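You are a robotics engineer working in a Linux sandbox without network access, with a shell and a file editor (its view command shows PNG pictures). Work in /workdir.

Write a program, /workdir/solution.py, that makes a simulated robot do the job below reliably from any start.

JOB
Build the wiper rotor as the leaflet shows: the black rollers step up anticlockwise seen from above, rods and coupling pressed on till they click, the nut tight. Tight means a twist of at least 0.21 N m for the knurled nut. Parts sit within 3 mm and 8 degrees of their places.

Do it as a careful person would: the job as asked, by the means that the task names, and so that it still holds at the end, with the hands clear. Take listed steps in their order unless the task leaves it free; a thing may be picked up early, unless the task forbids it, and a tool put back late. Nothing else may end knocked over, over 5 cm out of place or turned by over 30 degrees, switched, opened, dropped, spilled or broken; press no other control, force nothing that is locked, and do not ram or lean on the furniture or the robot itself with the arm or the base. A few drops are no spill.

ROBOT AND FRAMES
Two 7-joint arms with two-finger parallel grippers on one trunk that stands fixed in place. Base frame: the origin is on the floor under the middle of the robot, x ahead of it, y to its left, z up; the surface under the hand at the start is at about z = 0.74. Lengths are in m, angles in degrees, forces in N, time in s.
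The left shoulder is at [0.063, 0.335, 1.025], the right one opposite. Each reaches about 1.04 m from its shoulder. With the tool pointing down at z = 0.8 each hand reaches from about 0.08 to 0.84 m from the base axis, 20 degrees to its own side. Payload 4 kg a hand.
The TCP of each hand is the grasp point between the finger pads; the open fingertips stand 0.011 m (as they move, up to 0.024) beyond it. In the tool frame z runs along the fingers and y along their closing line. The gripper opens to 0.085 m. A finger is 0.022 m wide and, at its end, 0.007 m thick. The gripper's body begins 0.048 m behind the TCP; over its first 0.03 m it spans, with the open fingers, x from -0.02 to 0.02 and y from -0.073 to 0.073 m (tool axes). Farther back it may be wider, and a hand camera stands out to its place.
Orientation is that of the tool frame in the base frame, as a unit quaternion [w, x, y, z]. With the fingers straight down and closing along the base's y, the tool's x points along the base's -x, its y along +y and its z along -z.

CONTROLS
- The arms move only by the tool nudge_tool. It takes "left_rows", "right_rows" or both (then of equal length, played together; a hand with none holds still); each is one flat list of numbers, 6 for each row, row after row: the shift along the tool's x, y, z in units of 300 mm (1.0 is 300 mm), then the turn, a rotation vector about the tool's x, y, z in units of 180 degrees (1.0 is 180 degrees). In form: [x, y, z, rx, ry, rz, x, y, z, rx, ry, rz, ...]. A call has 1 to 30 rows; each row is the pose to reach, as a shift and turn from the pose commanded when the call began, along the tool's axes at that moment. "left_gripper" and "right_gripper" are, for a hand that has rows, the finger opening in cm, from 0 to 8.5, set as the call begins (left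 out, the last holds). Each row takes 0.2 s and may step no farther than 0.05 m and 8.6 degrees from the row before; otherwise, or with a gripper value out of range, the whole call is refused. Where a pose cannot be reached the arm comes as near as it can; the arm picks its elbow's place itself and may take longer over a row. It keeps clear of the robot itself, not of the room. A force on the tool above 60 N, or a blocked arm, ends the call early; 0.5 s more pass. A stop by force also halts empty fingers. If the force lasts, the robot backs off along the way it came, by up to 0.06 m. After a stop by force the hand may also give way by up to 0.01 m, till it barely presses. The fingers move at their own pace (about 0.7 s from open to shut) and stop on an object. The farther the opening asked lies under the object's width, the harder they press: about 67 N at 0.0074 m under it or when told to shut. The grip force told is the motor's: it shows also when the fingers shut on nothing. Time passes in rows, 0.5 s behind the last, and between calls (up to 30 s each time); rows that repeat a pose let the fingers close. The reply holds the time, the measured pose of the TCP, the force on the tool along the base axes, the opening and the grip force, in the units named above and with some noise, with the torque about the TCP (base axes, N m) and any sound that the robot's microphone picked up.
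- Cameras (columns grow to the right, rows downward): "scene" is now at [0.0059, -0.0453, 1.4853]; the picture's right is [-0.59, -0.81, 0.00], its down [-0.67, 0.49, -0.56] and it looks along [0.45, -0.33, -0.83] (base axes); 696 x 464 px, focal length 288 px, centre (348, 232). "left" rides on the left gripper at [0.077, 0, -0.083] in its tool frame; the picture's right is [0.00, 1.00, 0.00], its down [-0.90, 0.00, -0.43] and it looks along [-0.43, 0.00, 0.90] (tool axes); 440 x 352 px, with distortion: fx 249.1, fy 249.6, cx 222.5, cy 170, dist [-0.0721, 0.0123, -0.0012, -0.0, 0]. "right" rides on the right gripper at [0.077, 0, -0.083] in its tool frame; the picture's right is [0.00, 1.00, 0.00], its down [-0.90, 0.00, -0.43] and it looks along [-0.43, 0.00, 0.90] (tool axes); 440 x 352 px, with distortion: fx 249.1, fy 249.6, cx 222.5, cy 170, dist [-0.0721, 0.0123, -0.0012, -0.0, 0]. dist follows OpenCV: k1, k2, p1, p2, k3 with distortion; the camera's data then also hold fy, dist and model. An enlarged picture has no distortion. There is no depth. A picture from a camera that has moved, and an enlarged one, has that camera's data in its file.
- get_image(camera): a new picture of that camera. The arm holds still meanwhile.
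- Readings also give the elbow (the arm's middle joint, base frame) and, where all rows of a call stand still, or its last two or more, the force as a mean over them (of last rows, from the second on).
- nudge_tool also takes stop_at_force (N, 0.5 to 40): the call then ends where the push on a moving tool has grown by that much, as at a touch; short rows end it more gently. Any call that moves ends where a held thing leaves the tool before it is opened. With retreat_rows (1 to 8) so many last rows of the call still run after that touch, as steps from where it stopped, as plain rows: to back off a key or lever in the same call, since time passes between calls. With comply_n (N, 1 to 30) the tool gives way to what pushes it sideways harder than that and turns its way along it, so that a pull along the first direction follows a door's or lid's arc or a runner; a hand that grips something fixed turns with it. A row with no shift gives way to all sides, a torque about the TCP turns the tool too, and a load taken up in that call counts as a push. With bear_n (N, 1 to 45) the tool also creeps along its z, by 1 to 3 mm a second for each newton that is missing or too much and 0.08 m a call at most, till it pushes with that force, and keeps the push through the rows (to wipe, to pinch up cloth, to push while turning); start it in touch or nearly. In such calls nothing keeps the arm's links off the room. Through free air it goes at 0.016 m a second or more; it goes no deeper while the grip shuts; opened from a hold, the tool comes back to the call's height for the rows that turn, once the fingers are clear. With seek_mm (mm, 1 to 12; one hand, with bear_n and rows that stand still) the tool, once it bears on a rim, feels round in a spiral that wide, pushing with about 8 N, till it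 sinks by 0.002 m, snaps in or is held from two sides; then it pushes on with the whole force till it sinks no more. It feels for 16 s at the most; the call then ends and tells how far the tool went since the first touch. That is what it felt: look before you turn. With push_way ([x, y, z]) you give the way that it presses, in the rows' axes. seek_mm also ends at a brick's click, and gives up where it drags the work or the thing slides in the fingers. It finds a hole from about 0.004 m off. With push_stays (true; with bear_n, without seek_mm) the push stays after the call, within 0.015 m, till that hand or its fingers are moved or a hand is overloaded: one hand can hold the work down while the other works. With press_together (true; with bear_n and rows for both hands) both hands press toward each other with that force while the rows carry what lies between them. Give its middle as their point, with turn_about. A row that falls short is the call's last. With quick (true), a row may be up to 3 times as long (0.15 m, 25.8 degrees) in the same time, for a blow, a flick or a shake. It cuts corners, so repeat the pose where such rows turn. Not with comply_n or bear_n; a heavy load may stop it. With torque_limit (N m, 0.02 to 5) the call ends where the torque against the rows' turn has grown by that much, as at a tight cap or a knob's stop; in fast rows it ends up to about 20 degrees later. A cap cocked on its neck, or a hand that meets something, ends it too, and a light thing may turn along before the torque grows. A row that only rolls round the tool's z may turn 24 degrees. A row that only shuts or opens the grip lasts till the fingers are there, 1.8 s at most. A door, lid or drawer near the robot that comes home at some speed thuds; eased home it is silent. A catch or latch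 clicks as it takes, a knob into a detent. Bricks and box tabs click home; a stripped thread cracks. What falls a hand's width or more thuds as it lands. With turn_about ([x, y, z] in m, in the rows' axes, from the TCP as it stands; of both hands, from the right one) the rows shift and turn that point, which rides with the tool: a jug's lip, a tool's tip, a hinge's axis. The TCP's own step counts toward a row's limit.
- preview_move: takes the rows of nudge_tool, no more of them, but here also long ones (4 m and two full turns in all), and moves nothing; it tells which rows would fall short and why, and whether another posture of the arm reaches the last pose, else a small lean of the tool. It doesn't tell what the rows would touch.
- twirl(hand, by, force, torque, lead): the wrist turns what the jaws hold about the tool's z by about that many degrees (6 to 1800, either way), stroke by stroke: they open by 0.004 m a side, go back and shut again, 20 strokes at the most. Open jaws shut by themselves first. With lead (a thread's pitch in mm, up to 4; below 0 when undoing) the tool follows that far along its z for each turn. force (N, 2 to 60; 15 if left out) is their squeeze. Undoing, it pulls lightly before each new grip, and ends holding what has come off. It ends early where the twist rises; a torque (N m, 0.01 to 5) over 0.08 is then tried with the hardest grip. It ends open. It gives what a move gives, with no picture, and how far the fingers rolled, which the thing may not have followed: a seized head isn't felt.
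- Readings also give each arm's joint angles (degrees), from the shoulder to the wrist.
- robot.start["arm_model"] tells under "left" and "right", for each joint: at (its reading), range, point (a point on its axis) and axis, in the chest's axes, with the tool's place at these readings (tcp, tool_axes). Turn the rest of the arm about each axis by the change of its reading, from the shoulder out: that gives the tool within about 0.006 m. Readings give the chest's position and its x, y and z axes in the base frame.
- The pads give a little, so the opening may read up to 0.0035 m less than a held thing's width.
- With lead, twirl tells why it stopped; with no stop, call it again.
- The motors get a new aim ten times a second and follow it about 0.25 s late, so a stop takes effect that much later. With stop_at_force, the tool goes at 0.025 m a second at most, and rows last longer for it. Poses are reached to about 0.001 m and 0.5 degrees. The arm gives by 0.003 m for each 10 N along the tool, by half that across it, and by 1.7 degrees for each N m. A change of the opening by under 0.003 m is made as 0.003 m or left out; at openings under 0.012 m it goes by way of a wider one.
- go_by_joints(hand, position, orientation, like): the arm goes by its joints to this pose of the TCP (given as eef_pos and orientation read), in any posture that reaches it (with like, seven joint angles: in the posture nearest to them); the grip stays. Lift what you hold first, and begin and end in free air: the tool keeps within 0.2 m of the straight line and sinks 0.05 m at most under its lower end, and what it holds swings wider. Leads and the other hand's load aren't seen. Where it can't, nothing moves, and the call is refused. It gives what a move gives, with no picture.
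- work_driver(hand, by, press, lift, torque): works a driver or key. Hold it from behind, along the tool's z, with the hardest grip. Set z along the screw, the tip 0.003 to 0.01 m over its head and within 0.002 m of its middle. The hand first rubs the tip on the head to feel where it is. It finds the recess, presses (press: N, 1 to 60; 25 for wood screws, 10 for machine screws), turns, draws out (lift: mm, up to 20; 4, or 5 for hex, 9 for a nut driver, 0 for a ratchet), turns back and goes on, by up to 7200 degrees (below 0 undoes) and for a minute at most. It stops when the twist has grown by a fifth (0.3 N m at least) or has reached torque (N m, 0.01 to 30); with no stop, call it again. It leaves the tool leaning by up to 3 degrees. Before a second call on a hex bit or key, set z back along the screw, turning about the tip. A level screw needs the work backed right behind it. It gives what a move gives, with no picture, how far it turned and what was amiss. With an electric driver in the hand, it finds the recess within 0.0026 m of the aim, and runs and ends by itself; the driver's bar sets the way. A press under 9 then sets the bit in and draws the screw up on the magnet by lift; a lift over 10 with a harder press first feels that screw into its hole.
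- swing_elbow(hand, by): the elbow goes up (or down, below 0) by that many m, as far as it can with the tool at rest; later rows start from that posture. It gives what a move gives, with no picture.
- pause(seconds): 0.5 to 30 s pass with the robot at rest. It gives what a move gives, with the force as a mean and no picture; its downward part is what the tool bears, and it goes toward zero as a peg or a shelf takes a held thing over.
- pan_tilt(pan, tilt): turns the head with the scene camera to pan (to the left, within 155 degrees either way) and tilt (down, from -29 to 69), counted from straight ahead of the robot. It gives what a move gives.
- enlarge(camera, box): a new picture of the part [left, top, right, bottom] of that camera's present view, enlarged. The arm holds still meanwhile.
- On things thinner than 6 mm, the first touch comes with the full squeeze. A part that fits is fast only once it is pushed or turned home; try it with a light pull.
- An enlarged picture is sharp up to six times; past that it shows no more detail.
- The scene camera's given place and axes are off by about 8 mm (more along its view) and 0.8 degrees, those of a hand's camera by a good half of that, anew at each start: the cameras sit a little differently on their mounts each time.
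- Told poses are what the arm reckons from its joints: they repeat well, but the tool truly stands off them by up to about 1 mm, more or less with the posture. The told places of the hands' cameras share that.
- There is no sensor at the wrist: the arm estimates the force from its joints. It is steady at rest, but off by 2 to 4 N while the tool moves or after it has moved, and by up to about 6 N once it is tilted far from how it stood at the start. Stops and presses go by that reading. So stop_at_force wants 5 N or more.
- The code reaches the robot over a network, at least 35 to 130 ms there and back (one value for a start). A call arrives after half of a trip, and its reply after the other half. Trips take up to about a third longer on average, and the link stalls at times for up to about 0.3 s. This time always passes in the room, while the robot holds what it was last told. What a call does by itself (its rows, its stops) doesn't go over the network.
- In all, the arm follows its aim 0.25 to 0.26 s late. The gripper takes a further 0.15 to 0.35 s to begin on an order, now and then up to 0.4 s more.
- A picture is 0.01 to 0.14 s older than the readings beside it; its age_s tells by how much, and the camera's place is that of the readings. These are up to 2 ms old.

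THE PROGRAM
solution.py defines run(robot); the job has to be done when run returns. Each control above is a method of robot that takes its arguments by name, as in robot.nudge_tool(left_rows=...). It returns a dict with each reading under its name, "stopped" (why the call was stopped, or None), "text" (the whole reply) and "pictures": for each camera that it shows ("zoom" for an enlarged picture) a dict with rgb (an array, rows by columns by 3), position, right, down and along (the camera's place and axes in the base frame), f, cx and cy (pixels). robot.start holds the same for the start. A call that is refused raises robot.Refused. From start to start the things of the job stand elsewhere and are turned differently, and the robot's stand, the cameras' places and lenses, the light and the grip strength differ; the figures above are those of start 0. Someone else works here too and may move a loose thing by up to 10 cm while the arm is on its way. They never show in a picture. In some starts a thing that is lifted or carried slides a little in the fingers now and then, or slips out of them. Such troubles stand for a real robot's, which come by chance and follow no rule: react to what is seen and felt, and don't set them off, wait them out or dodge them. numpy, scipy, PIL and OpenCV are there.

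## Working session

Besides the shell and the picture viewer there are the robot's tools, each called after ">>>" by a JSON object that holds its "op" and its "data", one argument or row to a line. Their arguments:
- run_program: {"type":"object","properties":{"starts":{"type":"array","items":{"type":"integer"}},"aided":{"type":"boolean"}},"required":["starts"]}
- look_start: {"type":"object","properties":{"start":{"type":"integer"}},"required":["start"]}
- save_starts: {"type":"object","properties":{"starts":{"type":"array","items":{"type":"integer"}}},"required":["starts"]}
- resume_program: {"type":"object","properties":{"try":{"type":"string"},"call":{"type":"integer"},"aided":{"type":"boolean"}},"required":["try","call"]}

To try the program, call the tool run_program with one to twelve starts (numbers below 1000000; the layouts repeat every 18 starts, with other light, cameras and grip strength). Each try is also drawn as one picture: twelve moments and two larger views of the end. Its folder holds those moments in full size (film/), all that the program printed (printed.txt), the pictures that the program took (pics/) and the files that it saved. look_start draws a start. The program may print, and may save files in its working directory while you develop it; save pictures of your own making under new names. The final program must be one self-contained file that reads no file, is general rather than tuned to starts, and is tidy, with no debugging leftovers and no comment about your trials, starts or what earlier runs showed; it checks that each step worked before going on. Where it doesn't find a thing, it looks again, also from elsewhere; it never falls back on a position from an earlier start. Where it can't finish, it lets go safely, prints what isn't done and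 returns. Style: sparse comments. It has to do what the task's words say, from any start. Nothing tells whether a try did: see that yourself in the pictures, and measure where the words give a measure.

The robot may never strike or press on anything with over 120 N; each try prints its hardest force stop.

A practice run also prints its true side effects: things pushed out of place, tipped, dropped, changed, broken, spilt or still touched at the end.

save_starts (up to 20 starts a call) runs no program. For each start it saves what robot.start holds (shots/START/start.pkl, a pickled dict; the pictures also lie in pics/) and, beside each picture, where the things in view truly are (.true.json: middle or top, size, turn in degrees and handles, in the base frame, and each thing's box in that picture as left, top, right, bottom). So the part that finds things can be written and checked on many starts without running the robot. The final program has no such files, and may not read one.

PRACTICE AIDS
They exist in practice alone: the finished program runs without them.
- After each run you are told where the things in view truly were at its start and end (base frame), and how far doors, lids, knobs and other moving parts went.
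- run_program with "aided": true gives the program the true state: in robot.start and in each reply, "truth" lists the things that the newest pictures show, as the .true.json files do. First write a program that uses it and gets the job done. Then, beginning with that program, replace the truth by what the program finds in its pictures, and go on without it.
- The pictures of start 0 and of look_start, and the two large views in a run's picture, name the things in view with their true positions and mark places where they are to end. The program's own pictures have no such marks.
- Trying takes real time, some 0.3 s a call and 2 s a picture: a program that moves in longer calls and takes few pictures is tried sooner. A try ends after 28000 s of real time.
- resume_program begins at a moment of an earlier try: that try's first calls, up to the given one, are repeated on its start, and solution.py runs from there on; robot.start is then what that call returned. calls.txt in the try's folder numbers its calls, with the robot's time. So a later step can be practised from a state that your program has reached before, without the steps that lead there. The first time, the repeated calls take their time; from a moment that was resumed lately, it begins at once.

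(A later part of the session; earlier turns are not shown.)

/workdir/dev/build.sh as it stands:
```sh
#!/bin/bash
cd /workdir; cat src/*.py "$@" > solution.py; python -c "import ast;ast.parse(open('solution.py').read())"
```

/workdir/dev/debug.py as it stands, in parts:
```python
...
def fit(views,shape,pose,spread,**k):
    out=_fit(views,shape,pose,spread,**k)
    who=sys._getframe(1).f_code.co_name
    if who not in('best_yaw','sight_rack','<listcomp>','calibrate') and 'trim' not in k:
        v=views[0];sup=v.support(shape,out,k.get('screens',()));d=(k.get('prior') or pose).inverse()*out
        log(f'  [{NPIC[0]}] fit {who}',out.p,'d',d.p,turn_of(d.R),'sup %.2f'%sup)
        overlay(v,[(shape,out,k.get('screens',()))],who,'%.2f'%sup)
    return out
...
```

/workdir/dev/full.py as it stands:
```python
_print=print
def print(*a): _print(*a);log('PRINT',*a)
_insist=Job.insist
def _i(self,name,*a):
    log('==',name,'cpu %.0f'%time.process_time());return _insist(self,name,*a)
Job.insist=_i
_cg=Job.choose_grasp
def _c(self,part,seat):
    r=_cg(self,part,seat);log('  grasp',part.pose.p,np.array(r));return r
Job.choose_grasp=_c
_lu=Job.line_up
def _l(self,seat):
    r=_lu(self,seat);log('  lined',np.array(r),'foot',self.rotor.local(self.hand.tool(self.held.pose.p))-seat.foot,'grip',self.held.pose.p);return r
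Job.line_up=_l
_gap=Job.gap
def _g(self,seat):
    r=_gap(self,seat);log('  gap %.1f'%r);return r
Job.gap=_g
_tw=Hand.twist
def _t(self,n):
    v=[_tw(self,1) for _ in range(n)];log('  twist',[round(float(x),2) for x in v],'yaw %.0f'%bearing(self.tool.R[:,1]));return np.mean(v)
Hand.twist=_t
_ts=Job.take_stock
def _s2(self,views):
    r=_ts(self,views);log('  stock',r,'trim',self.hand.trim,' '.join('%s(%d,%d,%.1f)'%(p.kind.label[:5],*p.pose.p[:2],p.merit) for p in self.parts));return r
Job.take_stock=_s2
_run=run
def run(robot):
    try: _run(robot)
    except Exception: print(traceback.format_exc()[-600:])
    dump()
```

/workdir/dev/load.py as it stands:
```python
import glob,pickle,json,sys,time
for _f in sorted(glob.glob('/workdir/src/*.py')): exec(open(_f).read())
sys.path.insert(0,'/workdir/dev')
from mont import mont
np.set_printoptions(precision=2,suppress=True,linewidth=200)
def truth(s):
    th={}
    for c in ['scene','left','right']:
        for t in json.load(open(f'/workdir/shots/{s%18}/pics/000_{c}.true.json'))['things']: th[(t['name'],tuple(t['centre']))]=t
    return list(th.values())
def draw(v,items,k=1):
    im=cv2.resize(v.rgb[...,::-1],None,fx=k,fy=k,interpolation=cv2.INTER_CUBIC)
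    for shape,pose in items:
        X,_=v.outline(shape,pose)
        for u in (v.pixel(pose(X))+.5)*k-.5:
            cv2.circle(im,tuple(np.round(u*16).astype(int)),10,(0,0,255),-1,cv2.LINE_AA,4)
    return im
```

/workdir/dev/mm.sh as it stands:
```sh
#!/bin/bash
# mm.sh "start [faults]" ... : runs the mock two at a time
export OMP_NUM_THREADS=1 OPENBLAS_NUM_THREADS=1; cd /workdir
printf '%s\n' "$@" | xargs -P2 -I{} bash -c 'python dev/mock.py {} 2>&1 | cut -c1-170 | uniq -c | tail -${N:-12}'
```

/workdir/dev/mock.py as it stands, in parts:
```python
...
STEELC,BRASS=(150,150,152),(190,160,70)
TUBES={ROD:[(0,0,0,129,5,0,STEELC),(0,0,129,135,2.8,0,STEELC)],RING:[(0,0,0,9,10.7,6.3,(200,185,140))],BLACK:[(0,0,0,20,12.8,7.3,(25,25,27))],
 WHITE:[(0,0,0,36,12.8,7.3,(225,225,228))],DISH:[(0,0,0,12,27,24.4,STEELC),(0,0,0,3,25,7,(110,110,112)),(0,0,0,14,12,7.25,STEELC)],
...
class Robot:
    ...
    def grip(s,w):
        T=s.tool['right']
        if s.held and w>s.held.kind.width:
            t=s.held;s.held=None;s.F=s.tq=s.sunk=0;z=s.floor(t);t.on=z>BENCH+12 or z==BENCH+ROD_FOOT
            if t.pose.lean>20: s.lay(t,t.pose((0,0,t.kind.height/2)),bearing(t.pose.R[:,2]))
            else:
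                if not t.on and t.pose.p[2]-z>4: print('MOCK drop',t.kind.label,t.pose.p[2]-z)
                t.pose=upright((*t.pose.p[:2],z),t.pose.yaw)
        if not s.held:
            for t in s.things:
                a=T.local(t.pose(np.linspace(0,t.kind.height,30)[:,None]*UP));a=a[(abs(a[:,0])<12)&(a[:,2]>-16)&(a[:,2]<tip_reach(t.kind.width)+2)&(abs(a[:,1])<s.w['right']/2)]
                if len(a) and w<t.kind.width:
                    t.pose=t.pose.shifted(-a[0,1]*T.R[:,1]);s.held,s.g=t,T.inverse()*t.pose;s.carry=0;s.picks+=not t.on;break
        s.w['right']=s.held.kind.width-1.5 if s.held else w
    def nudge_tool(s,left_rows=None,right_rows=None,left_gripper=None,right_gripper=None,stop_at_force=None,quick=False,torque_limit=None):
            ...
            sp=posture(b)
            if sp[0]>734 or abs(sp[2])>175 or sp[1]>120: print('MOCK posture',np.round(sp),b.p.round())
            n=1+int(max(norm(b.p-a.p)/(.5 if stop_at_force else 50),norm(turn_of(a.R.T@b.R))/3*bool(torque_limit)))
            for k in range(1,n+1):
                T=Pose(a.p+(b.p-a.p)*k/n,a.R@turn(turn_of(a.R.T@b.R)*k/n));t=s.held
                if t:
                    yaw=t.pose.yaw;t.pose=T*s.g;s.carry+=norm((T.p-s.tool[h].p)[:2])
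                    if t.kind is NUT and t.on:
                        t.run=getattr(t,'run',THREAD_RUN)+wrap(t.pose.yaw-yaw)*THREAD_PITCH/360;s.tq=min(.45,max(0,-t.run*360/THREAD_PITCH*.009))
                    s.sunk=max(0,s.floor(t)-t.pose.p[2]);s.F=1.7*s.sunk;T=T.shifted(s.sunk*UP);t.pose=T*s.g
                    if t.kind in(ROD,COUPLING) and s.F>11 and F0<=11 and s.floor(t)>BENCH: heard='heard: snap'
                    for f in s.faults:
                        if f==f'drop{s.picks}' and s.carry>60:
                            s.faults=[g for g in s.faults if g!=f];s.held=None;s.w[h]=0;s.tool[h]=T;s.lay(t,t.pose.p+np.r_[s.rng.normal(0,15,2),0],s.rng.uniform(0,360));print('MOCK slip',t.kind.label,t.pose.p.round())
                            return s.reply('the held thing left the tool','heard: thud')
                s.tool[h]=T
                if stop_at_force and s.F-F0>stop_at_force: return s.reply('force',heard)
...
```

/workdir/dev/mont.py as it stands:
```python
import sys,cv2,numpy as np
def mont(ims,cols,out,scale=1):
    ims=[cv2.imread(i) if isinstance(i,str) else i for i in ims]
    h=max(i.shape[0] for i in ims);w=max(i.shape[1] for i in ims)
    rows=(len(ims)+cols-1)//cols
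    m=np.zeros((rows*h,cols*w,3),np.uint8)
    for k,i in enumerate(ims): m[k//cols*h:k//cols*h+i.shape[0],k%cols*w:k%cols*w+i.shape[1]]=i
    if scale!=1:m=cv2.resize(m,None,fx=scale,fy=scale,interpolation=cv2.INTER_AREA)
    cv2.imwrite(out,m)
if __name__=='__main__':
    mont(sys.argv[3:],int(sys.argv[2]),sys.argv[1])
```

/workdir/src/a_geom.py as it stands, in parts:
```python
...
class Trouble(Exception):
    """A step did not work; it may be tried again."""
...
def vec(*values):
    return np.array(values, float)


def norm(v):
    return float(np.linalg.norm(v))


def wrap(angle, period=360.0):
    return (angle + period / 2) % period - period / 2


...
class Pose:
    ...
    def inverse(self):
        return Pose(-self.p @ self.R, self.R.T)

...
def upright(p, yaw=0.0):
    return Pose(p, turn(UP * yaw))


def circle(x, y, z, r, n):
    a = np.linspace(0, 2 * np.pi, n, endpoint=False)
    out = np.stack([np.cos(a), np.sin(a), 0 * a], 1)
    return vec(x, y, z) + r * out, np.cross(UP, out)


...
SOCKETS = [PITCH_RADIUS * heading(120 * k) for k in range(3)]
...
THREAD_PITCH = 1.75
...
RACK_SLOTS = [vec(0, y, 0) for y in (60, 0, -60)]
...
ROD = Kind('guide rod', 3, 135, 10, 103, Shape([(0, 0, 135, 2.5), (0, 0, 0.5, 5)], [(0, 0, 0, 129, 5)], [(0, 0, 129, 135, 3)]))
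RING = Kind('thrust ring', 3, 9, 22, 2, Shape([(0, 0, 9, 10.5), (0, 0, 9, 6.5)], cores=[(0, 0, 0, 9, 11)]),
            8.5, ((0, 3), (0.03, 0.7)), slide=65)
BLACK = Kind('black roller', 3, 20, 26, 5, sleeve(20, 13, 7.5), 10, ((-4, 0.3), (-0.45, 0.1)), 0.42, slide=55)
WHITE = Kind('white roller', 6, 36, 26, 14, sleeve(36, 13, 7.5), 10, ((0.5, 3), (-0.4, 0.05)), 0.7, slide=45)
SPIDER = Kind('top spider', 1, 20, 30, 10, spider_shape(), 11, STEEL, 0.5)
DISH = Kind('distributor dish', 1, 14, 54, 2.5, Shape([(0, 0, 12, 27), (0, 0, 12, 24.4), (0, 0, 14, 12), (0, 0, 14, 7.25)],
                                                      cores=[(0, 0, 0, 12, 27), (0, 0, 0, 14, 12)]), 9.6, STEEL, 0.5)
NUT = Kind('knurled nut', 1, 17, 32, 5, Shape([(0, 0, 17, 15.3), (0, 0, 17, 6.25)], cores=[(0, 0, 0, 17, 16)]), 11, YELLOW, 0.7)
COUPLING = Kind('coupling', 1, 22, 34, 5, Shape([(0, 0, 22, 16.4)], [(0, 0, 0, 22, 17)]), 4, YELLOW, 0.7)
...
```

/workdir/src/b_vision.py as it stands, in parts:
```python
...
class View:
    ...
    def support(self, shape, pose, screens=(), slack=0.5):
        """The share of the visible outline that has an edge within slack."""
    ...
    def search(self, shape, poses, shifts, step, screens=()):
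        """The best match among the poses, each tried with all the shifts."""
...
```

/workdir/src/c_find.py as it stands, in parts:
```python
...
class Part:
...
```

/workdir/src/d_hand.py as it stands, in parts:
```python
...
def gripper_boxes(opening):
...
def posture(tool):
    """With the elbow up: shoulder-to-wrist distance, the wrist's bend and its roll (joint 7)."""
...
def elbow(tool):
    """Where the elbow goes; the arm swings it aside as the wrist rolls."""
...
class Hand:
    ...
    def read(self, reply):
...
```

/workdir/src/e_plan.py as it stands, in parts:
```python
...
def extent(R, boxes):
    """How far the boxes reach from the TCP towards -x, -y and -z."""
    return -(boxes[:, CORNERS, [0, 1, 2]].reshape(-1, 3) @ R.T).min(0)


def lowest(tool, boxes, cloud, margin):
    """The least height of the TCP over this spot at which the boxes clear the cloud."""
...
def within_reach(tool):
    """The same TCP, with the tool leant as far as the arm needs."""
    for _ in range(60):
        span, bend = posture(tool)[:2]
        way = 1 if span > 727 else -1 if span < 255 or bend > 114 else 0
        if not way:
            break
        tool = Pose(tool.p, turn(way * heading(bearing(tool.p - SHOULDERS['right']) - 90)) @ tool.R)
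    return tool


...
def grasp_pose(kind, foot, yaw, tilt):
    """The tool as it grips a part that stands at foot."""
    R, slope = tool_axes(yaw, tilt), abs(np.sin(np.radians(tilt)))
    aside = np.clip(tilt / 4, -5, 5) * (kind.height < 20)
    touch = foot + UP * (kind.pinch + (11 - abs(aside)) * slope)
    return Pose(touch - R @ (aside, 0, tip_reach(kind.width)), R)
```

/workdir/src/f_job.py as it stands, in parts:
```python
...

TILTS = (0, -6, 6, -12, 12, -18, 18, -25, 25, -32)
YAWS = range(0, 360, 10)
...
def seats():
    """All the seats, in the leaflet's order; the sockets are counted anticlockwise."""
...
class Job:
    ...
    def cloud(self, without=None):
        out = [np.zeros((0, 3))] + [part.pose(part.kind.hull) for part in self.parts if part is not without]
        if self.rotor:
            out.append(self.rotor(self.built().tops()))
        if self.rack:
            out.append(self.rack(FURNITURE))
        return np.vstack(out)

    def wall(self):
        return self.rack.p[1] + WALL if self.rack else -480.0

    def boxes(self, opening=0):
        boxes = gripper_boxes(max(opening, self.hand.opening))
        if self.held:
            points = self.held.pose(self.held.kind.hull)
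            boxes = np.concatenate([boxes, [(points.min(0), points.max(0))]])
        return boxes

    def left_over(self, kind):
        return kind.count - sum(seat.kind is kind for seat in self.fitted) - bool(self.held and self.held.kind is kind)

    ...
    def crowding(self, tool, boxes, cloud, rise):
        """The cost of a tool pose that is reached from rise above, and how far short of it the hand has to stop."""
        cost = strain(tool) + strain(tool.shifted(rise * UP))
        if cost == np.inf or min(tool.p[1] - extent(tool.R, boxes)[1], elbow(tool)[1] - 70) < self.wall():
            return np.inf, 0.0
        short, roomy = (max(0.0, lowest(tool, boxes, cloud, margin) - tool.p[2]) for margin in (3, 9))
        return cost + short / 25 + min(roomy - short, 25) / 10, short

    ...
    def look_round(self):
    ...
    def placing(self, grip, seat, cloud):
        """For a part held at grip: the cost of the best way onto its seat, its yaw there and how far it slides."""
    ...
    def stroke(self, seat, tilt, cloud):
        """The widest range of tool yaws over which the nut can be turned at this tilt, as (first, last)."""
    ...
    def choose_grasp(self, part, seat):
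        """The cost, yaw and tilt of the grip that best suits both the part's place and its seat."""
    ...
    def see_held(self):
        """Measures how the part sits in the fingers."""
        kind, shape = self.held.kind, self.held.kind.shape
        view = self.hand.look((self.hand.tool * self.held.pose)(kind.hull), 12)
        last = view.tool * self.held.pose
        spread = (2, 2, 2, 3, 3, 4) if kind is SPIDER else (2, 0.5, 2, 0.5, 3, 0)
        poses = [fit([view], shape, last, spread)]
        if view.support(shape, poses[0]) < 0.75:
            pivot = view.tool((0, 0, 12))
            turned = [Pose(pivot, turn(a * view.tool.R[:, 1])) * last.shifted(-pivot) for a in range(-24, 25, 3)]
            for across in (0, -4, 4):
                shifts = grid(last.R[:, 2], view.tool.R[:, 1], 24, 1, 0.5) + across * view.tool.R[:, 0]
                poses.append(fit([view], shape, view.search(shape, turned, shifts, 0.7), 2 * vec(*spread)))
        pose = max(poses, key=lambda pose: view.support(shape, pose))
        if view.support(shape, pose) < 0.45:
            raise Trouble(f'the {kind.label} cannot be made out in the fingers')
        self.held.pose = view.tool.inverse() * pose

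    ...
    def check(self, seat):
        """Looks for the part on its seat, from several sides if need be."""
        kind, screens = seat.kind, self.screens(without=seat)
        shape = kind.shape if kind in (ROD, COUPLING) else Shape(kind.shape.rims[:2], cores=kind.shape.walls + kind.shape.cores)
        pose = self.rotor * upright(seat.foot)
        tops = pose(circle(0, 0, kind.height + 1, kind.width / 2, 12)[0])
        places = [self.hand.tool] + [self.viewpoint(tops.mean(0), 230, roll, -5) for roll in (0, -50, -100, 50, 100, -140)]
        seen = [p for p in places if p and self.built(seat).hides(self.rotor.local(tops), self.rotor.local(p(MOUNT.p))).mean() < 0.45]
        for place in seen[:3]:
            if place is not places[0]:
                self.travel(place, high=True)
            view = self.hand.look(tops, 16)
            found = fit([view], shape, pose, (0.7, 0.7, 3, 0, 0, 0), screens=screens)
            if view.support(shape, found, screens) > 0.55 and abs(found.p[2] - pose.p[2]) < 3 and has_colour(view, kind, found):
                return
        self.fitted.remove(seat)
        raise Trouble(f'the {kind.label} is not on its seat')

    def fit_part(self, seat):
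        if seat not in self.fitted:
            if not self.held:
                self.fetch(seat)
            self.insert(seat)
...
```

```bash
cd /workdir && python - <<'E'
import re
p='dev/mock.py';s=open(p).read()
s=s.replace("(200,185,140)","(190,135,75)")
s=s.replace("t.pose=upright((*t.pose.p[:2],z),t.pose.yaw)","""xy=min([s.rotor.p]+[s.rotor(c) for c in SOCKETS],key=lambda c:norm((c-t.pose.p)[:2]))[:2] if t.on else t.pose.p[:2]
                t.pose=upright((*xy,z),t.pose.yaw)""")
s=s.replace("(0,0,129,135,2.8,0,STEELC)]","(0,0,129,130.5,4.5,0,STEELC),(0,0,130.5,132,3.8,0,STEELC),(0,0,132,133.5,3.1,0,STEELC),(0,0,133.5,135,2.5,0,(200,200,200))]")
open(p,'w').write(s)
p='src/f_job.py';s=open(p).read()
s=s.replace("""        poses = [fit([view], shape, last, spread)]
        if view.support(shape, poses[0]) < 0.75:
""","""        pose = fit([view], shape, last, spread)
        needed = view.support(shape, pose) + 0.2
        if needed < 0.95:
""").replace("""                poses.append(fit([view], shape, view.search(shape, turned, shifts, 0.7), 2 * vec(*spread)))
        pose = max(poses, key=lambda pose: view.support(shape, pose))
""","""                other = fit([view], shape, view.search(shape, turned, shifts, 0.7), 2 * vec(*spread))
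                if view.support(shape, other) > needed:
                    pose, needed = other, view.support(shape, other)
""")
s=s.replace("abs(found.p[2] - pose.p[2]) < 3 and","abs(found.p[2] - pose.p[2]) < 6 and")
s=s.replace("""        self.fitted.remove(seat)
        raise Trouble(f'the {kind.label} is not on its seat')
""","""        self.fitted.remove(seat)
        self.look_round()
        if sum(part.kind is kind and part.merit > 0.4 for part in self.parts) == self.left_over(kind):
            raise Trouble(f'the {kind.label} is not on its seat')
        print(f'{seat.name}: it went on, but cannot be made out')
        self.fitted.append(seat)
""")
open(p,'w').write(s)
E
dev/build.sh dev/debug.py dev/full.py; time dev/mm.sh 0 1
```

```text
      1 MOCK posture [729. 125.  17.   7.] [529. -26. 970.]
      1 MOCK posture [725. 121.  22.   9.] [540. -30. 972.]
      1 MOCK posture [728. 122.  29.  12.] [553. -34. 973.]
      1 MOCK posture [730. 121.  35.  14.] [565. -38. 973.]
      1 MOCK posture [730. 120.  42.  17.] [577. -42. 974.]
      1 the nut holds 0.10 N m
      1 the nut holds -0.01 N m
      1 the nut holds -0.02 N m
      1 The rotor is built.
      1 MOCK end 1 on 19 / 19 t 629 calls 390 pics 87 real 43
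      1 MOCK posture [722. 123.  12.   5.] [ 577. -162.  964.]
      7 distributor dish: no distributor dish is to be had
      1 Stopped: distributor dish keeps failing. Not done: distributor dish, knurled nut, coupling
      1 MOCK end 0 on 16 / 19 t 429 calls 207 pics 117 real 67
real	1m7.101s
user	1m47.963s
sys	0m1.176s
```

```bash
cd /workdir && python - <<'E'
p='src/e_plan.py';s=open(p).read()
s=s.replace("way = 1 if span > 727 else -1 if span < 255 or bend > 114 else 0","way = 1 if span > 727 or bend > 114 else -1 if span < 255 or bend < 12 else 0")
open(p,'w').write(s)
E
cat > /tmp/a.py <<'E'
exec(open('/workdir/dev/load.py').read())
s=pickle.load(open('shots/0/start.pkl','rb'));print(s['arm_model']['right']['range'])
j=Job.__new__(Job);j.rotor=upright((406,-404,740),-195);j.rack=upright((625,-295,740));j.held=None;j.parts=[];j.fitted=seats()[:16]
class H: opening=30
j.hand=H
seat=seats()[16];part=Part(DISH,upright((226,-484,740)));cloud=j.cloud();boxes=gripper_boxes(68)
for tilt in TILTS:
  for yaw in YAWS:
    T=grasp_pose(DISH,part.pose.p,yaw,tilt)
    w=T.p[1]-extent(T.R,boxes)[1]-j.wall()
    if w>-6 and posture(T)[0]>235: print(tilt,yaw,np.round(posture(T)),'wall %.0f elbow %.0f'%(w,elbow(T)[1]-70-j.wall()),j.crowding(T,boxes,cloud,55),j.placing(T.inverse()*part.pose,seat,cloud))
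E
python /tmp/a.py; grep -A60 "== knurled" mock/1/log.txt | tail -22 | cut -c1-150;  grep -B12 -m1 "twist" mock/1/log.txt| cut -c1-150;grep "twist\|holds" mock/1/log.txt| grep -v "^twist" | cut -c1-150
```

```text
[[-175.0, 175.0], [-126.0, 126.0], [-175.0, 175.0], [2.0, 145.0], [-175.0, 175.0], [-117.0, 117.0], [-175.0, 175.0]]
12 230 [236.  12.   7.  70.] wall -2 elbow 21 (inf, 0.0) (np.float64(0.6250000938237703), 130, 0.0)
18 220 [260.  20.   9.  52.] wall -5 elbow 31 (inf, 0.0) (np.float64(0.6250000631666113), 140, 0.0)
18 230 [244.  18.   3.  66.] wall 3 elbow 51 (inf, 0.0) (np.float64(0.6250000631666113), 130, 0.0)
-25 40 [ 278.   27. -173.   48.] wall -1 elbow 360 (inf, 0.0) (np.float64(0.5076405246681341), 270, 0.0)
-25 50 [ 258.   25. -179.   60.] wall -1 elbow 378 (inf, 0.0) (np.float64(0.5076405246681222), 260, 0.0)
-25 60 [237.  24. 172.  77.] wall -4 elbow -201 (inf, 0.0) (np.float64(0.5076405246681454), 250, 0.0)
25 220 [278.  27.   7.  48.] wall -1 elbow 57 (inf, 0.0) (np.float64(0.625000044066568), 140, 0.0)
25 230 [258.  25.   1.  60.] wall 8 elbow 82 (np.float64(6.196059299288202), np.float64(8.645345113514168)) (np.float64(0.625000044066568), 130, 0.0)
25 240 [237.  24.  -8.  77.] wall 18 elbow 113 (inf, 0.0) (np.float64(0.625000044066568), 120, 0.0)
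-32 30 [ 321.   38. -172.   36.] wall -6 elbow 365 (inf, 0.0) (np.float64(0.7112463804831495), 280, 0.0)
-32 40 [ 300.   35. -175.   44.] wall 3 elbow 391 (inf, 0.0) (np.float64(0.7112463804831495), 270, 0.0)
-32 50 [276.  32. 180.  55.] wall 13 elbow -192 (inf, 0.0) (np.float64(0.7112463804831484), 260, 0.0)
-32 60 [251.  30. 171.  69.] wall 12 elbow -170 (inf, 0.0) (np.float64(0.7112463804831493), 250, 0.0)
play<regrip<tighten t=450.0 [ 732.8 -136.8  932.3] F [0. 0. 0.] w 42.0 g 50 
play<grip<regrip t=451.0 [ 732.8 -136.8  932.3] F [0. 0. 0.] w 30.5 g 50 
play<screw<tighten t=453.2 [ 732.4 -135.3  931.6] F [0.  0.  3.4] w 30.5 g 50 
play<grip<regrip t=454.2 [ 732.4 -135.3  929.6] F [0. 0. 0.] w 42.0 g 50 
play<regrip<tighten t=457.0 [ 732.8 -136.8  931.6] F [0. 0. 0.] w 42.0 g 50 
play<grip<regrip t=458.0 [ 732.8 -136.8  931.6] F [0. 0. 0.] w 30.5 g 50 
play<screw<tighten t=460.2 [ 732.4 -135.3  931. ] F [0.  0.  3.4] w 30.5 g 50 
play<grip<regrip t=461.2 [ 732.4 -135.3  929. ] F [0. 0. 0.] w 42.0 g 50 
play<regrip<tighten t=464.0 [ 732.8 -136.8  931. ] F [0. 0. 0.] w 42.0 g 50 
play<grip<regrip t=465.0 [ 732.8 -136.8  931. ] F [0. 0. 0.] w 30.5 g 50 
play<screw<tighten t=467.2 [ 732.4 -135.3  930.3] F [0.  0.  3.4] w 30.5 g 50 
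play<grip<regrip t=468.2 [ 732.4 -135.3  928.3] F [0. 0. 0.] w 42.0 g 50 
play<regrip<tighten t=471.0 [ 732.8 -136.8  930.3] F [0. 0. 0.] w 42.0 g 50 
play<grip<regrip t=472.0 [ 732.8 -136.8  930.3] F [0. 0. 0.] w 30.5 g 50 
play<screw<tighten t=474.2 [ 732.4 -135.3  929.6] F [0.  0.  3.4] w 30.5 g 50 
play<grip<regrip t=475.2 [ 732.4 -135.3  927.6] F [0. 0. 0.] w 42.0 g 50 
play<regrip<tighten t=478.0 [ 732.8 -136.8  929.6] F [0. 0. 0.] w 42.0 g 50 
play<grip<regrip t=479.0 [ 732.8 -136.8  929.6] F [0. 0. 0.] w 30.5 g 50 
play<screw<tighten t=481.2 [ 732.4 -135.3  928.9] F [0.  0.  3.4] w 30.5 g 50 
play<grip<regrip t=482.2 [ 732.4 -135.3  926.9] F [0. 0. 0.] w 42.0 g 50 
play<regrip<tighten t=485.0 [ 732.8 -136.8  928.9] F [0. 0. 0.] w 42.0 g 50 
play<grip<regrip t=486.0 [ 732.8 -136.8  928.9] F [0. 0. 0.] w 30.5 g 50 
play<regrip<tighten t=524.2 [ 732.8 -136.8  925.9] F [0. 0. 0.] w 42.0 g 50 
play<grip<regrip t=525.2 [ 732.8 -136.8  925.9] F [0. 0. 0.] w 30.5 g 50 
play<screw<tighten t=529.6 [ 732.4 -135.3  925.2] F [ 0.   0.  10.2] w 30.5 g 50 
play<go<unload t=530.4 [ 732.4 -135.3  925.2] F [0.  0.  2.4] w 30.5 g 50 
play<grip<regrip t=531.4 [ 732.4 -135.3  923.8] F [0. 0. 0.] w 42.0 g 50 
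play<regrip<tighten t=534.2 [ 732.8 -136.8  925.2] F [0. 0. 0.] w 42.0 g 50 
play<grip<regrip t=535.2 [ 732.8 -136.8  925.2] F [0. 0. 0.] w 30.5 g 50 
play<screw<tighten t=539.6 [ 732.5 -136.7  925.1] F [ 0.   0.  10.2] w 30.5 g 50 
play<go<unload t=540.4 [ 732.5 -136.7  925.1] F [0.  0.  2.4] w 30.5 g 50 
play<grip<regrip t=541.4 [ 732.5 -136.7  923.7] F [0. 0. 0.] w 42.0 g 50 
play<regrip<tighten t=542.6 [ 732.2 -136.5  925.2] F [0. 0. 0.] w 42.0 g 50 
play<grip<regrip t=543.6 [ 732.2 -136.5  925.2] F [0. 0. 0.] w 30.5 g 50 
twist<_t<tighten t=544.1 [ 732.2 -136.5  925.2] F [0. 0. 0.] w 30.5 g 50 
  twist [0.23, 0.34, 0.38, 0.21, 0.27] yaw -49
  twist [0.34, 0.34, 0.35] yaw -61
  twist [0.41, 0.43, 0.47] yaw -73
  twist [0.51, 0.31, 0.51] yaw -85
  twist [0.37, 0.45, 0.43] yaw -97
  twist [0.37, 0.36, 0.29, 0.48, 0.43, 0.41] yaw -97
PRINT the nut holds 0.10 N m
  twist [0.41, 0.49, 0.42, 0.53, 0.41] yaw -49
  twist [0.43, 0.45, 0.32] yaw -61
  twist [0.41, 0.4, 0.38] yaw -73
  twist [0.46, 0.43, 0.45] yaw -85
  twist [0.55, 0.46, 0.49] yaw -97
  twist [0.43, 0.47, 0.37, 0.46, 0.54, 0.4] yaw -97
PRINT the nut holds -0.01 N m
  twist [0.51, 0.52, 0.52, 0.42, 0.39] yaw -49
  twist [0.57, 0.37, 0.37] yaw -61
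  twist [0.51, 0.42, 0.42] yaw -73
  twist [0.37, 0.51, 0.48] yaw -85
  twist [0.41, 0.48, 0.53] yaw -97
  twist [0.53, 0.33, 0.47, 0.44, 0.51, 0.44] yaw -97
PRINT the nut holds -0.02 N m
```

```bash
cd /workdir && cat > /tmp/a.py <<'E'
exec(open('/workdir/dev/load.py').read())
A=[]
for s in range(18):
    T=truth(s);rack=[1000*vec(*t['centre'][:2])-(0,60) for t in T if t['name']=='guide rod'][0]
    for t in T:
        p=1000*vec(*t['centre'][:2])
        if t['name']!='guide rod':A.append((s,t['name'],p,p-rack,norm(p-(60,-330)),norm(p)))
for n in ['rotor shaft','thrust ring','short roller','long roller','top spider','distributor dish']:
    B=[a for a in A if a[1]==n];R=np.array([a[3] for a in B]);P=np.array([a[2] for a in B])
    print(n,'rel',R.min(0),R.max(0),'abs',P.min(0),P.max(0),'sh %.0f %.0f'%(min(a[4] for a in B),max(a[4] for a in B)))
print(sorted([(int(a[4]),a[0],a[1][:8],a[2].tolist(),int(a[3][1])) for a in A])[:14])
print(sorted([(int(a[4]),a[0],a[1][:8],a[2].tolist()) for a in A])[-8:])
print(sorted([(int(a[3][1]),a[0],a[1][:8],a[2].tolist()) for a in A])[:14])
im=np.full((700,560,3),255,np.uint8)
col={'rotor shaft':(0,0,255),'thrust ring':(0,160,255),'short roller':(0,0,0),'long roller':(160,160,160),'top spider':(255,0,0),'distributor dish':(0,160,0)}
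for a in A: cv2.circle(im,(int(a[3][0]+460),int(430-a[3][1])),4,col[a[1]],-1)
cv2.rectangle(im,(441,350),(479,510),(0,0,0));cv2.line(im,(0,680),(560,680),(0,0,0));cv2.imwrite('pics/a.png',im)
E
python /tmp/a.py
```

```text
rotor shaft rel [-337. -109.] [-42. 236.] abs [ 338. -404.] [733.  -9.] sh 279 700
thrust ring rel [-420.  -10.] [ -1. 407.] abs [ 269. -355.] [724. 140.] sh 234 767
short roller rel [-424. -127.] [ -3. 443.] abs [ 212. -372.] [716. 198.] sh 244 719
long roller rel [-421. -142.] [ 18. 421.] abs [ 204. -387.] [783. 175.] sh 245 787
top spider rel [-383. -192.] [-29. 223.] abs [ 271. -514.] [746. -22.] sh 213 690
distributor dish rel [-399. -189.] [-50. 115.] abs [ 226. -484.] [ 655. -130.] sh 226 595
[(213, 14, 'top spid', [271.0, -299.0], -54), (226, 0, 'distribu', [226.0, -484.0], -189), (226, 11, 'distribu', [272.0, -411.0], -166), (234, 11, 'thrust r', [269.0, -224.0], 21), (243, 12, 'short ro', [294.0, -262.0], 83), (245, 2, 'long rol', [299.0, -385.0], -140), (256, 9, 'top spid', [315.0, -305.0], 40), (265, 2, 'long rol', [296.0, -208.0], 37), (278, 12, 'long rol', [284.0, -164.0], 181), (278, 15, 'rotor sh', [338.0, -350.0], -55), (283, 6, 'short ro', [339.0, -279.0], -34), (290, 9, 'long rol', [305.0, -174.0], 171), (298, 7, 'short ro', [301.0, -154.0], 91), (301, 13, 'thrust r', [348.0, -241.0], 104)]
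[(741, 4, 'long rol', [721.0, 6.0]), (745, 16, 'long rol', [745.0, -37.0]), (765, 16, 'thrust r', [724.0, 51.0]), (767, 6, 'thrust r', [720.0, 61.0]), (770, 8, 'long rol', [783.0, -63.0]), (776, 13, 'long rol', [743.0, 39.0]), (784, 8, 'long rol', [674.0, 158.0]), (787, 8, 'long rol', [726.0, 90.0])]
[(-192, 3, 'top spid', [570.0, -437.0]), (-189, 0, 'distribu', [226.0, -484.0]), (-188, 11, 'top spid', [407.0, -433.0]), (-179, 1, 'distribu', [430.0, -474.0]), (-169, 12, 'top spid', [387.0, -514.0]), (-166, 11, 'distribu', [272.0, -411.0]), (-164, 6, 'top spid', [578.0, -409.0]), (-156, 16, 'top spid', [746.0, -401.0]), (-148, 6, 'distribu', [407.0, -393.0]), (-145, 5, 'top spid', [436.0, -390.0]), (-142, 8, 'long rol', [393.0, -387.0]), (-140, 2, 'long rol', [299.0, -385.0]), (-139, 13, 'distribu', [403.0, -484.0]), (-127, 2, 'short ro', [378.0, -372.0])]
```

View /workdir/pics/a.png

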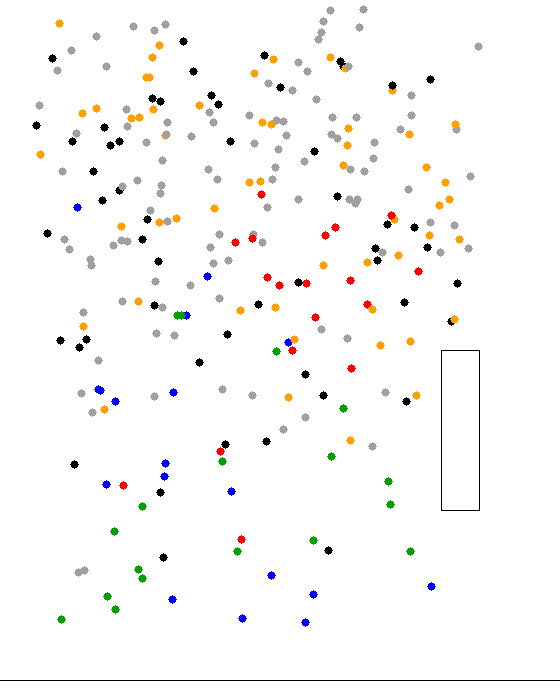

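```bash
cd /workdir && cat > dev/mc.py <<'E'
exec(open('/workdir/dev/load.py').read())
rng=np.random.default_rng(int(sys.argv[1]));S=seats();bad=0;n=0;t0=time.time()
class H: opening=30
for it in range(int(sys.argv[2])):
    j=Job.__new__(Job);j.hand=H;j.held=None
    j.rack=upright((rng.choice([625,675,725,775]),rng.choice([-245,-245,-295,-345]),740))
    while 1:
        p=j.rack((rng.uniform(-345,-40),rng.uniform(-120,240),0));q=p-j.rack.p
        if 270<norm(p[:2]-(60,-330))<705 and not(q[0]>-95 and q[1]<160): break
    j.rotor=upright(p,rng.uniform(0,360));P=[Part(ROD,upright(j.rack(s))) for s in RACK_SLOTS]
    for k in [SPIDER,DISH,NUT,COUPLING]+[RING,BLACK,WHITE,WHITE]*3:
        for _ in range(999):
            r=k in(SPIDER,DISH,NUT,COUPLING)
            p=j.rack((rng.uniform(-422,15),rng.uniform(-195,220) if r else rng.uniform(-140,440) if rng.random()<.4 else rng.uniform(100,440),0));q=p-j.rack.p
            rad=lambda k:52 if k is SPIDER else k.width/2
            if 210<norm(p[:2]-(60,-330))<(700 if r else 790) and norm(p-j.rotor.p)>85+rad(k) and not(q[0]>-40-rad(k) and abs(q[1])<100+rad(k)) and all(norm(p-o.pose.p)>rad(k)+rad(o.kind)+20 for o in P): break
        P.append(Part(k,upright(p,rng.uniform(0,360))))
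    j.parts=P;j.fitted=[]
    for seat in S:
        n+=1
        for part in sorted((p for p in j.parts if p.kind is seat.kind),key=lambda p:norm(p.pose.p-j.rotor.p)):
            r=j.choose_grasp(part,seat)
            if r[0]<np.inf: break
        else:
            bad+=1;print(it,seat.name,'part',part.pose.p[:2].round(),'rel',(part.pose.p-j.rack.p)[:2].round(),'sh %.0f'%norm(part.pose.p[:2]-(60,-330)),'rotor',j.rotor.p[:2].round(),(j.rotor.p-j.rack.p)[:2].round())
        j.parts.remove(part);j.fitted.append(seat)
        if seat.kind is NUT:
            c=j.cloud();w=max(np.subtract(*j.stroke(seat,t,c)) for t in TILTS[:7])
            if w<90: print(it,'stroke',w,j.rotor.p[:2].round())
print(bad,n,time.time()-t0)
E
sed -i 's/TILTS = (0, -6, 6, -12, 12, -18, 18, -25, 25, -32)/TILTS = (0, -6, 6, -12, 12, -18, 18, -25, 25, -32, 32)/' src/f_job.py; export OMP_NUM_THREADS=1; python dev/mc.py 1 40 > /tmp/1.txt & python dev/mc.py 2 40 > /tmp/2.txt; wait; cat /tmp/1.txt /tmp/2.txt
```

```text
0 760 436.69730591773987
0 760 431.0324831008911
```

```bash
cd /workdir && python - <<'E'
p='dev/mock.py';s=open(p).read()
s=s.replace("s.tq=min(.45,max(0,-t.run*360/THREAD_PITCH*.009))","s.tq=min(.45,max(0,-t.run*360/THREAD_PITCH*.009),max(0,s.tq-.1*wrap(t.pose.yaw-yaw)))")
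open(p,'w').write(s)
E
dev/build.sh dev/debug.py dev/full.py; time dev/mm.sh 0 1 15 8 14 13
```

```text
      1 the nut holds 0.35 N m
      1 The rotor is built.
      1 MOCK end 1 on 19 / 19 t 585 calls 318 pics 87 real 38
      7 distributor dish: no distributor dish is to be had
      1 Stopped: distributor dish keeps failing. Not done: distributor dish, knurled nut, coupling
      1 MOCK end 0 on 16 / 19 t 428 calls 207 pics 117 real 59
      1 the nut holds 0.43 N m
      1 The rotor is built.
      1 MOCK end 15 on 19 / 19 t 557 calls 298 pics 87 real 32
      7 guide rod A: the guide rod did not click
      1 Stopped: guide rod A keeps failing. Not done: guide rod A, guide rod B, guide rod C, thrust ring on rod A, thrust ring on rod B, thrust ring on rod C, black roller in lay
      1 MOCK end 14 on 0 / 19 t 123 calls 79 pics 28 real 10
      7 guide rod A: the guide rod did not click
      1 Stopped: guide rod A keeps failing. Not done: guide rod A, guide rod B, guide rod C, thrust ring on rod A, thrust ring on rod B, thrust ring on rod C, black roller in lay
      1 MOCK end 13 on 0 / 19 t 123 calls 79 pics 28 real 11
      1 the nut holds 0.40 N m
      1 The rotor is built.
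      1 MOCK end 8 on 19 / 19 t 514 calls 282 pics 87 real 37
real	1m36.745s
user	3m5.335s
sys	0m2.197s
```

```bash
cd /workdir && grep -m1 -B14 "did not click" mock/14/log.txt | cut -c1-140; cat > /tmp/a.py <<'E'
exec(open('/workdir/dev/load.py').read())
j=Job.__new__(Job);j.rotor=upright((406,-404,740),-195);j.rack=upright((625,-295,740));j.held=None;j.parts=[];j.fitted=seats()[:16]
class H: opening=30
j.hand=H
seat=seats()[16];part=Part(DISH,upright((226,-484,740)));cloud=j.cloud();boxes=gripper_boxes(68)
for tilt in (15,18,21,25,28,32,36,40):
  for yaw in range(200,260,5):
    T=grasp_pose(DISH,part.pose.p,yaw,tilt)
    w=T.p[1]-extent(T.R,boxes)[1]-j.wall()
    if w>-3 and posture(T)[0]>245: print(tilt,yaw,np.round(posture(T)),'wall %.0f elbow %.0f'%(w,elbow(T)[1]-70-j.wall()),[int(lowest(T,boxes[k:k+1],cloud,3)-T.p[2]) for k in (3,5,6)])
E
python /tmp/a.py
```

```text
  [10] fit see_held [405.7 -49.3 860. ] d [-3.3 -0.6 -1. ] [-0.3  1.6  0. ] sup 0.43
play<travel<line_up t=47.6 [428.1 -19.3 971. ] F [0. 0. 0.] w 8.5 g 50 
  [11] fit see_rotor [400.  -56.9 740. ] d [0.1 0.2 0. ] [0. 0. 0.] sup 0.86
  [12] fit see_held [426.9 -21.9 841.3] d [-0.3  0.1 -0.4] [ 0.   0.2 -0. ] sup 0.89
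play<line_up<_l t=49.6 [428.1 -19.  893.7] F [0. 0. 0.] w 8.5 g 50 
  lined [180.   0.] foot [ 0.   0.  19.5] grip [-19.6   0.3 128.2]
play<go<insert t=50.8 [428.1 -19.  870.2] F [0. 0. 0.] w 8.5 g 50 
  gap -4.0
play<go<insert t=51.8 [428.1 -19.  865.6] F [0.  0.  9.2] w 8.5 g 50 
play<go<insert t=52.8 [428.1 -19.  865.6] F [ 0.   0.  19.2] w 8.5 g 50 
play<go<insert t=53.8 [428.1 -19.  865.6] F [ 0.   0.  29.3] w 8.5 g 50 
play<go<insert t=54.8 [428.1 -19.  865.6] F [ 0.   0.  39.3] w 8.5 g 50 
play<go<insert t=55.8 [428.1 -19.  865.6] F [ 0.   0.  49.4] w 8.5 g 50 
play<go<lift t=57.2 [428.1 -19.  889. ] F [0. 0. 0.] w 8.5 g 50 
PRINT guide rod A: the guide rod did not click
15 225 [247.  16.   8.  60.] wall -3 elbow 27 [-1000, -144, -188]
18 225 [252.  19.   7.  59.] wall -1 elbow 40 [-1000, -116, -132]
21 225 [259.  22.   6.  57.] wall 0 elbow 53 [-1000, -106, -90]
21 230 [250.  21.   2.  64.] wall 5 elbow 65 [-1000, -23, -81]
25 220 [278.  27.   7.  48.] wall -1 elbow 57 [30, -3, -59]
25 225 [269.  26.   4.  54.] wall 3 elbow 69 [-1000, 1, -52]
25 230 [258.  25.   1.  60.] wall 8 elbow 82 [-1000, 8, -62]
25 235 [248.  24.  -3.  68.] wall 13 elbow 97 [-1000, -5, -64]
28 220 [287.  31.   6.  46.] wall 0 elbow 68 [51, 16, -25]
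28 225 [277.  29.   4.  52.] wall 5 elbow 81 [-67, 20, -20]
28 230 [266.  28.   0.  58.] wall 10 elbow 95 [-1000, 27, -59]
28 235 [254.  27.  -4.  65.] wall 15 elbow 111 [-1000, 13, -61]
32 215 [311.  36.   7.  40.] wall -2 elbow 69 [68, 36, 3]
32 220 [300.  35.   5.  44.] wall 3 elbow 82 [69, 38, 10]
32 225 [288.  33.   3.  49.] wall 8 elbow 96 [47, 39, 8]
32 230 [276.  32.  -0.  55.] wall 13 elbow 112 [-1000, 43, -56]
32 235 [264.  31.  -4.  62.] wall 17 elbow 129 [-1000, 27, -59]
32 240 [251.  30.  -9.  69.] wall 20 elbow 148 [-1000, -1000, -67]
36 215 [325.  40.   6.  38.] wall 0 elbow 80 [84, 53, 22]
36 220 [313.  39.   5.  42.] wall 5 elbow 95 [84, 54, 22]
36 225 [301.  37.   2.  47.] wall 10 elbow 110 [64, 57, 15]
36 230 [288.  36.  -1.  52.] wall 15 elbow 127 [-1000, 57, -54]
36 235 [275.  34.  -4.  58.] wall 18 elbow 146 [-1000, 37, -57]
36 240 [261.  33.  -9.  65.] wall 21 elbow 166 [-1000, -1000, -66]
36 245 [247.  33. -14.  73.] wall 23 elbow 188 [-1000, -1000, -1000]
40 210 [350.  46.   7.  33.] wall -2 elbow 76 [98, 68, 32]
40 215 [339.  45.   6.  37.] wall 2 elbow 91 [97, 75, 30]
40 220 [327.  43.   4.  41.] wall 7 elbow 107 [98, 68, 26]
40 225 [314.  41.   2.  45.] wall 13 elbow 124 [79, 69, 18]
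40 230 [301.  39.  -1.  50.] wall 17 elbow 142 [-1000, 67, -53]
40 235 [287.  38.  -4.  55.] wall 19 elbow 162 [-1000, 44, -57]
40 240 [272.  37.  -9.  61.] wall 21 elbow 184 [-1000, -1000, -66]
40 245 [257.  36. -14.  68.] wall 24 elbow 208 [-1000, -1000, -1000]
```

```bash
cd /workdir && grep -m1 -B30 "did not click" mock/14/log.txt | head -18| cut -c1-140; python dev/mont.py pics/a.png 4 mock/14/o00[5-9].jpg mock/14/o01[0-2].jpg
```

```text
play<travel<calibrate t=30.8 [415.1 -59.2 966.3] F [0. 0. 0.] w 85.0 g 50 
  [4] fit see_rotor [394.7 -58.4 742.8] d [0.1 0.3 2.8] [0.  0.  0.1] sup 0.99
  stock True trim [ 1.1  1.4  2.8 -0.3  0.6 -0. ] guide(625,-185,1.0) guide(624,-245,1.0) guide(624,-305,1.0) thrus(537,-124,3.8) thrus(496,
== guide rod A cpu 7
  grasp [ 625.2 -185.1  740. ] [  0. 190.   0.]
play<travel<pick t=37.4 [ 625.2 -185.1  923.7] F [0. 0. 0.] w 24.0 g 50 
  [5] fit pick [ 625.  -185.4  739.9] d [ 0.3  0.3 -0.1] [-0. -0.  0.] sup 0.97
play<go<pick t=38.8 [ 625.  -185.4  903.6] F [0. 0. 0.] w 24.0 g 50 
play<go<pick t=40.0 [ 625.  -185.4  866.6] F [0. 0. 0.] w 24.0 g 50 
play<grip<close_on t=41.0 [ 625.  -185.4  866.6] F [0. 0. 0.] w 8.5 g 50 
play<go<lift t=42.2 [ 625.  -185.4  911.6] F [0. 0. 0.] w 8.5 g 50 
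play<travel<line_up t=45.2 [426.6 -21.9 969.7] F [0. 0. 0.] w 8.5 g 50 
  [6] fit see_rotor [400.1 -57.1 740. ] d [-0.  -0.1 -0.1] [ 0. -0. -0.] sup 1.00
  [7] fit see_held [426.9 -22.  843. ] d [-0.1  0.3 -0. ] [-0.1  0.   0. ] sup 0.46
  [8] fit see_held [403.  -52.3 858.7] d [-2.3 -1.   1.4] [-0.4  0.7  0. ] sup 0.44
  [9] fit see_held [414.8 -37.9 842. ] d [-2.4 -0.2 -1.6] [-0.1  1.5  0. ] sup 0.88
  [10] fit see_held [405.7 -49.3 860. ] d [-3.3 -0.6 -1. ] [-0.3  1.6  0. ] sup 0.43
play<travel<line_up t=47.6 [428.1 -19.3 971. ] F [0. 0. 0.] w 8.5 g 50 
```

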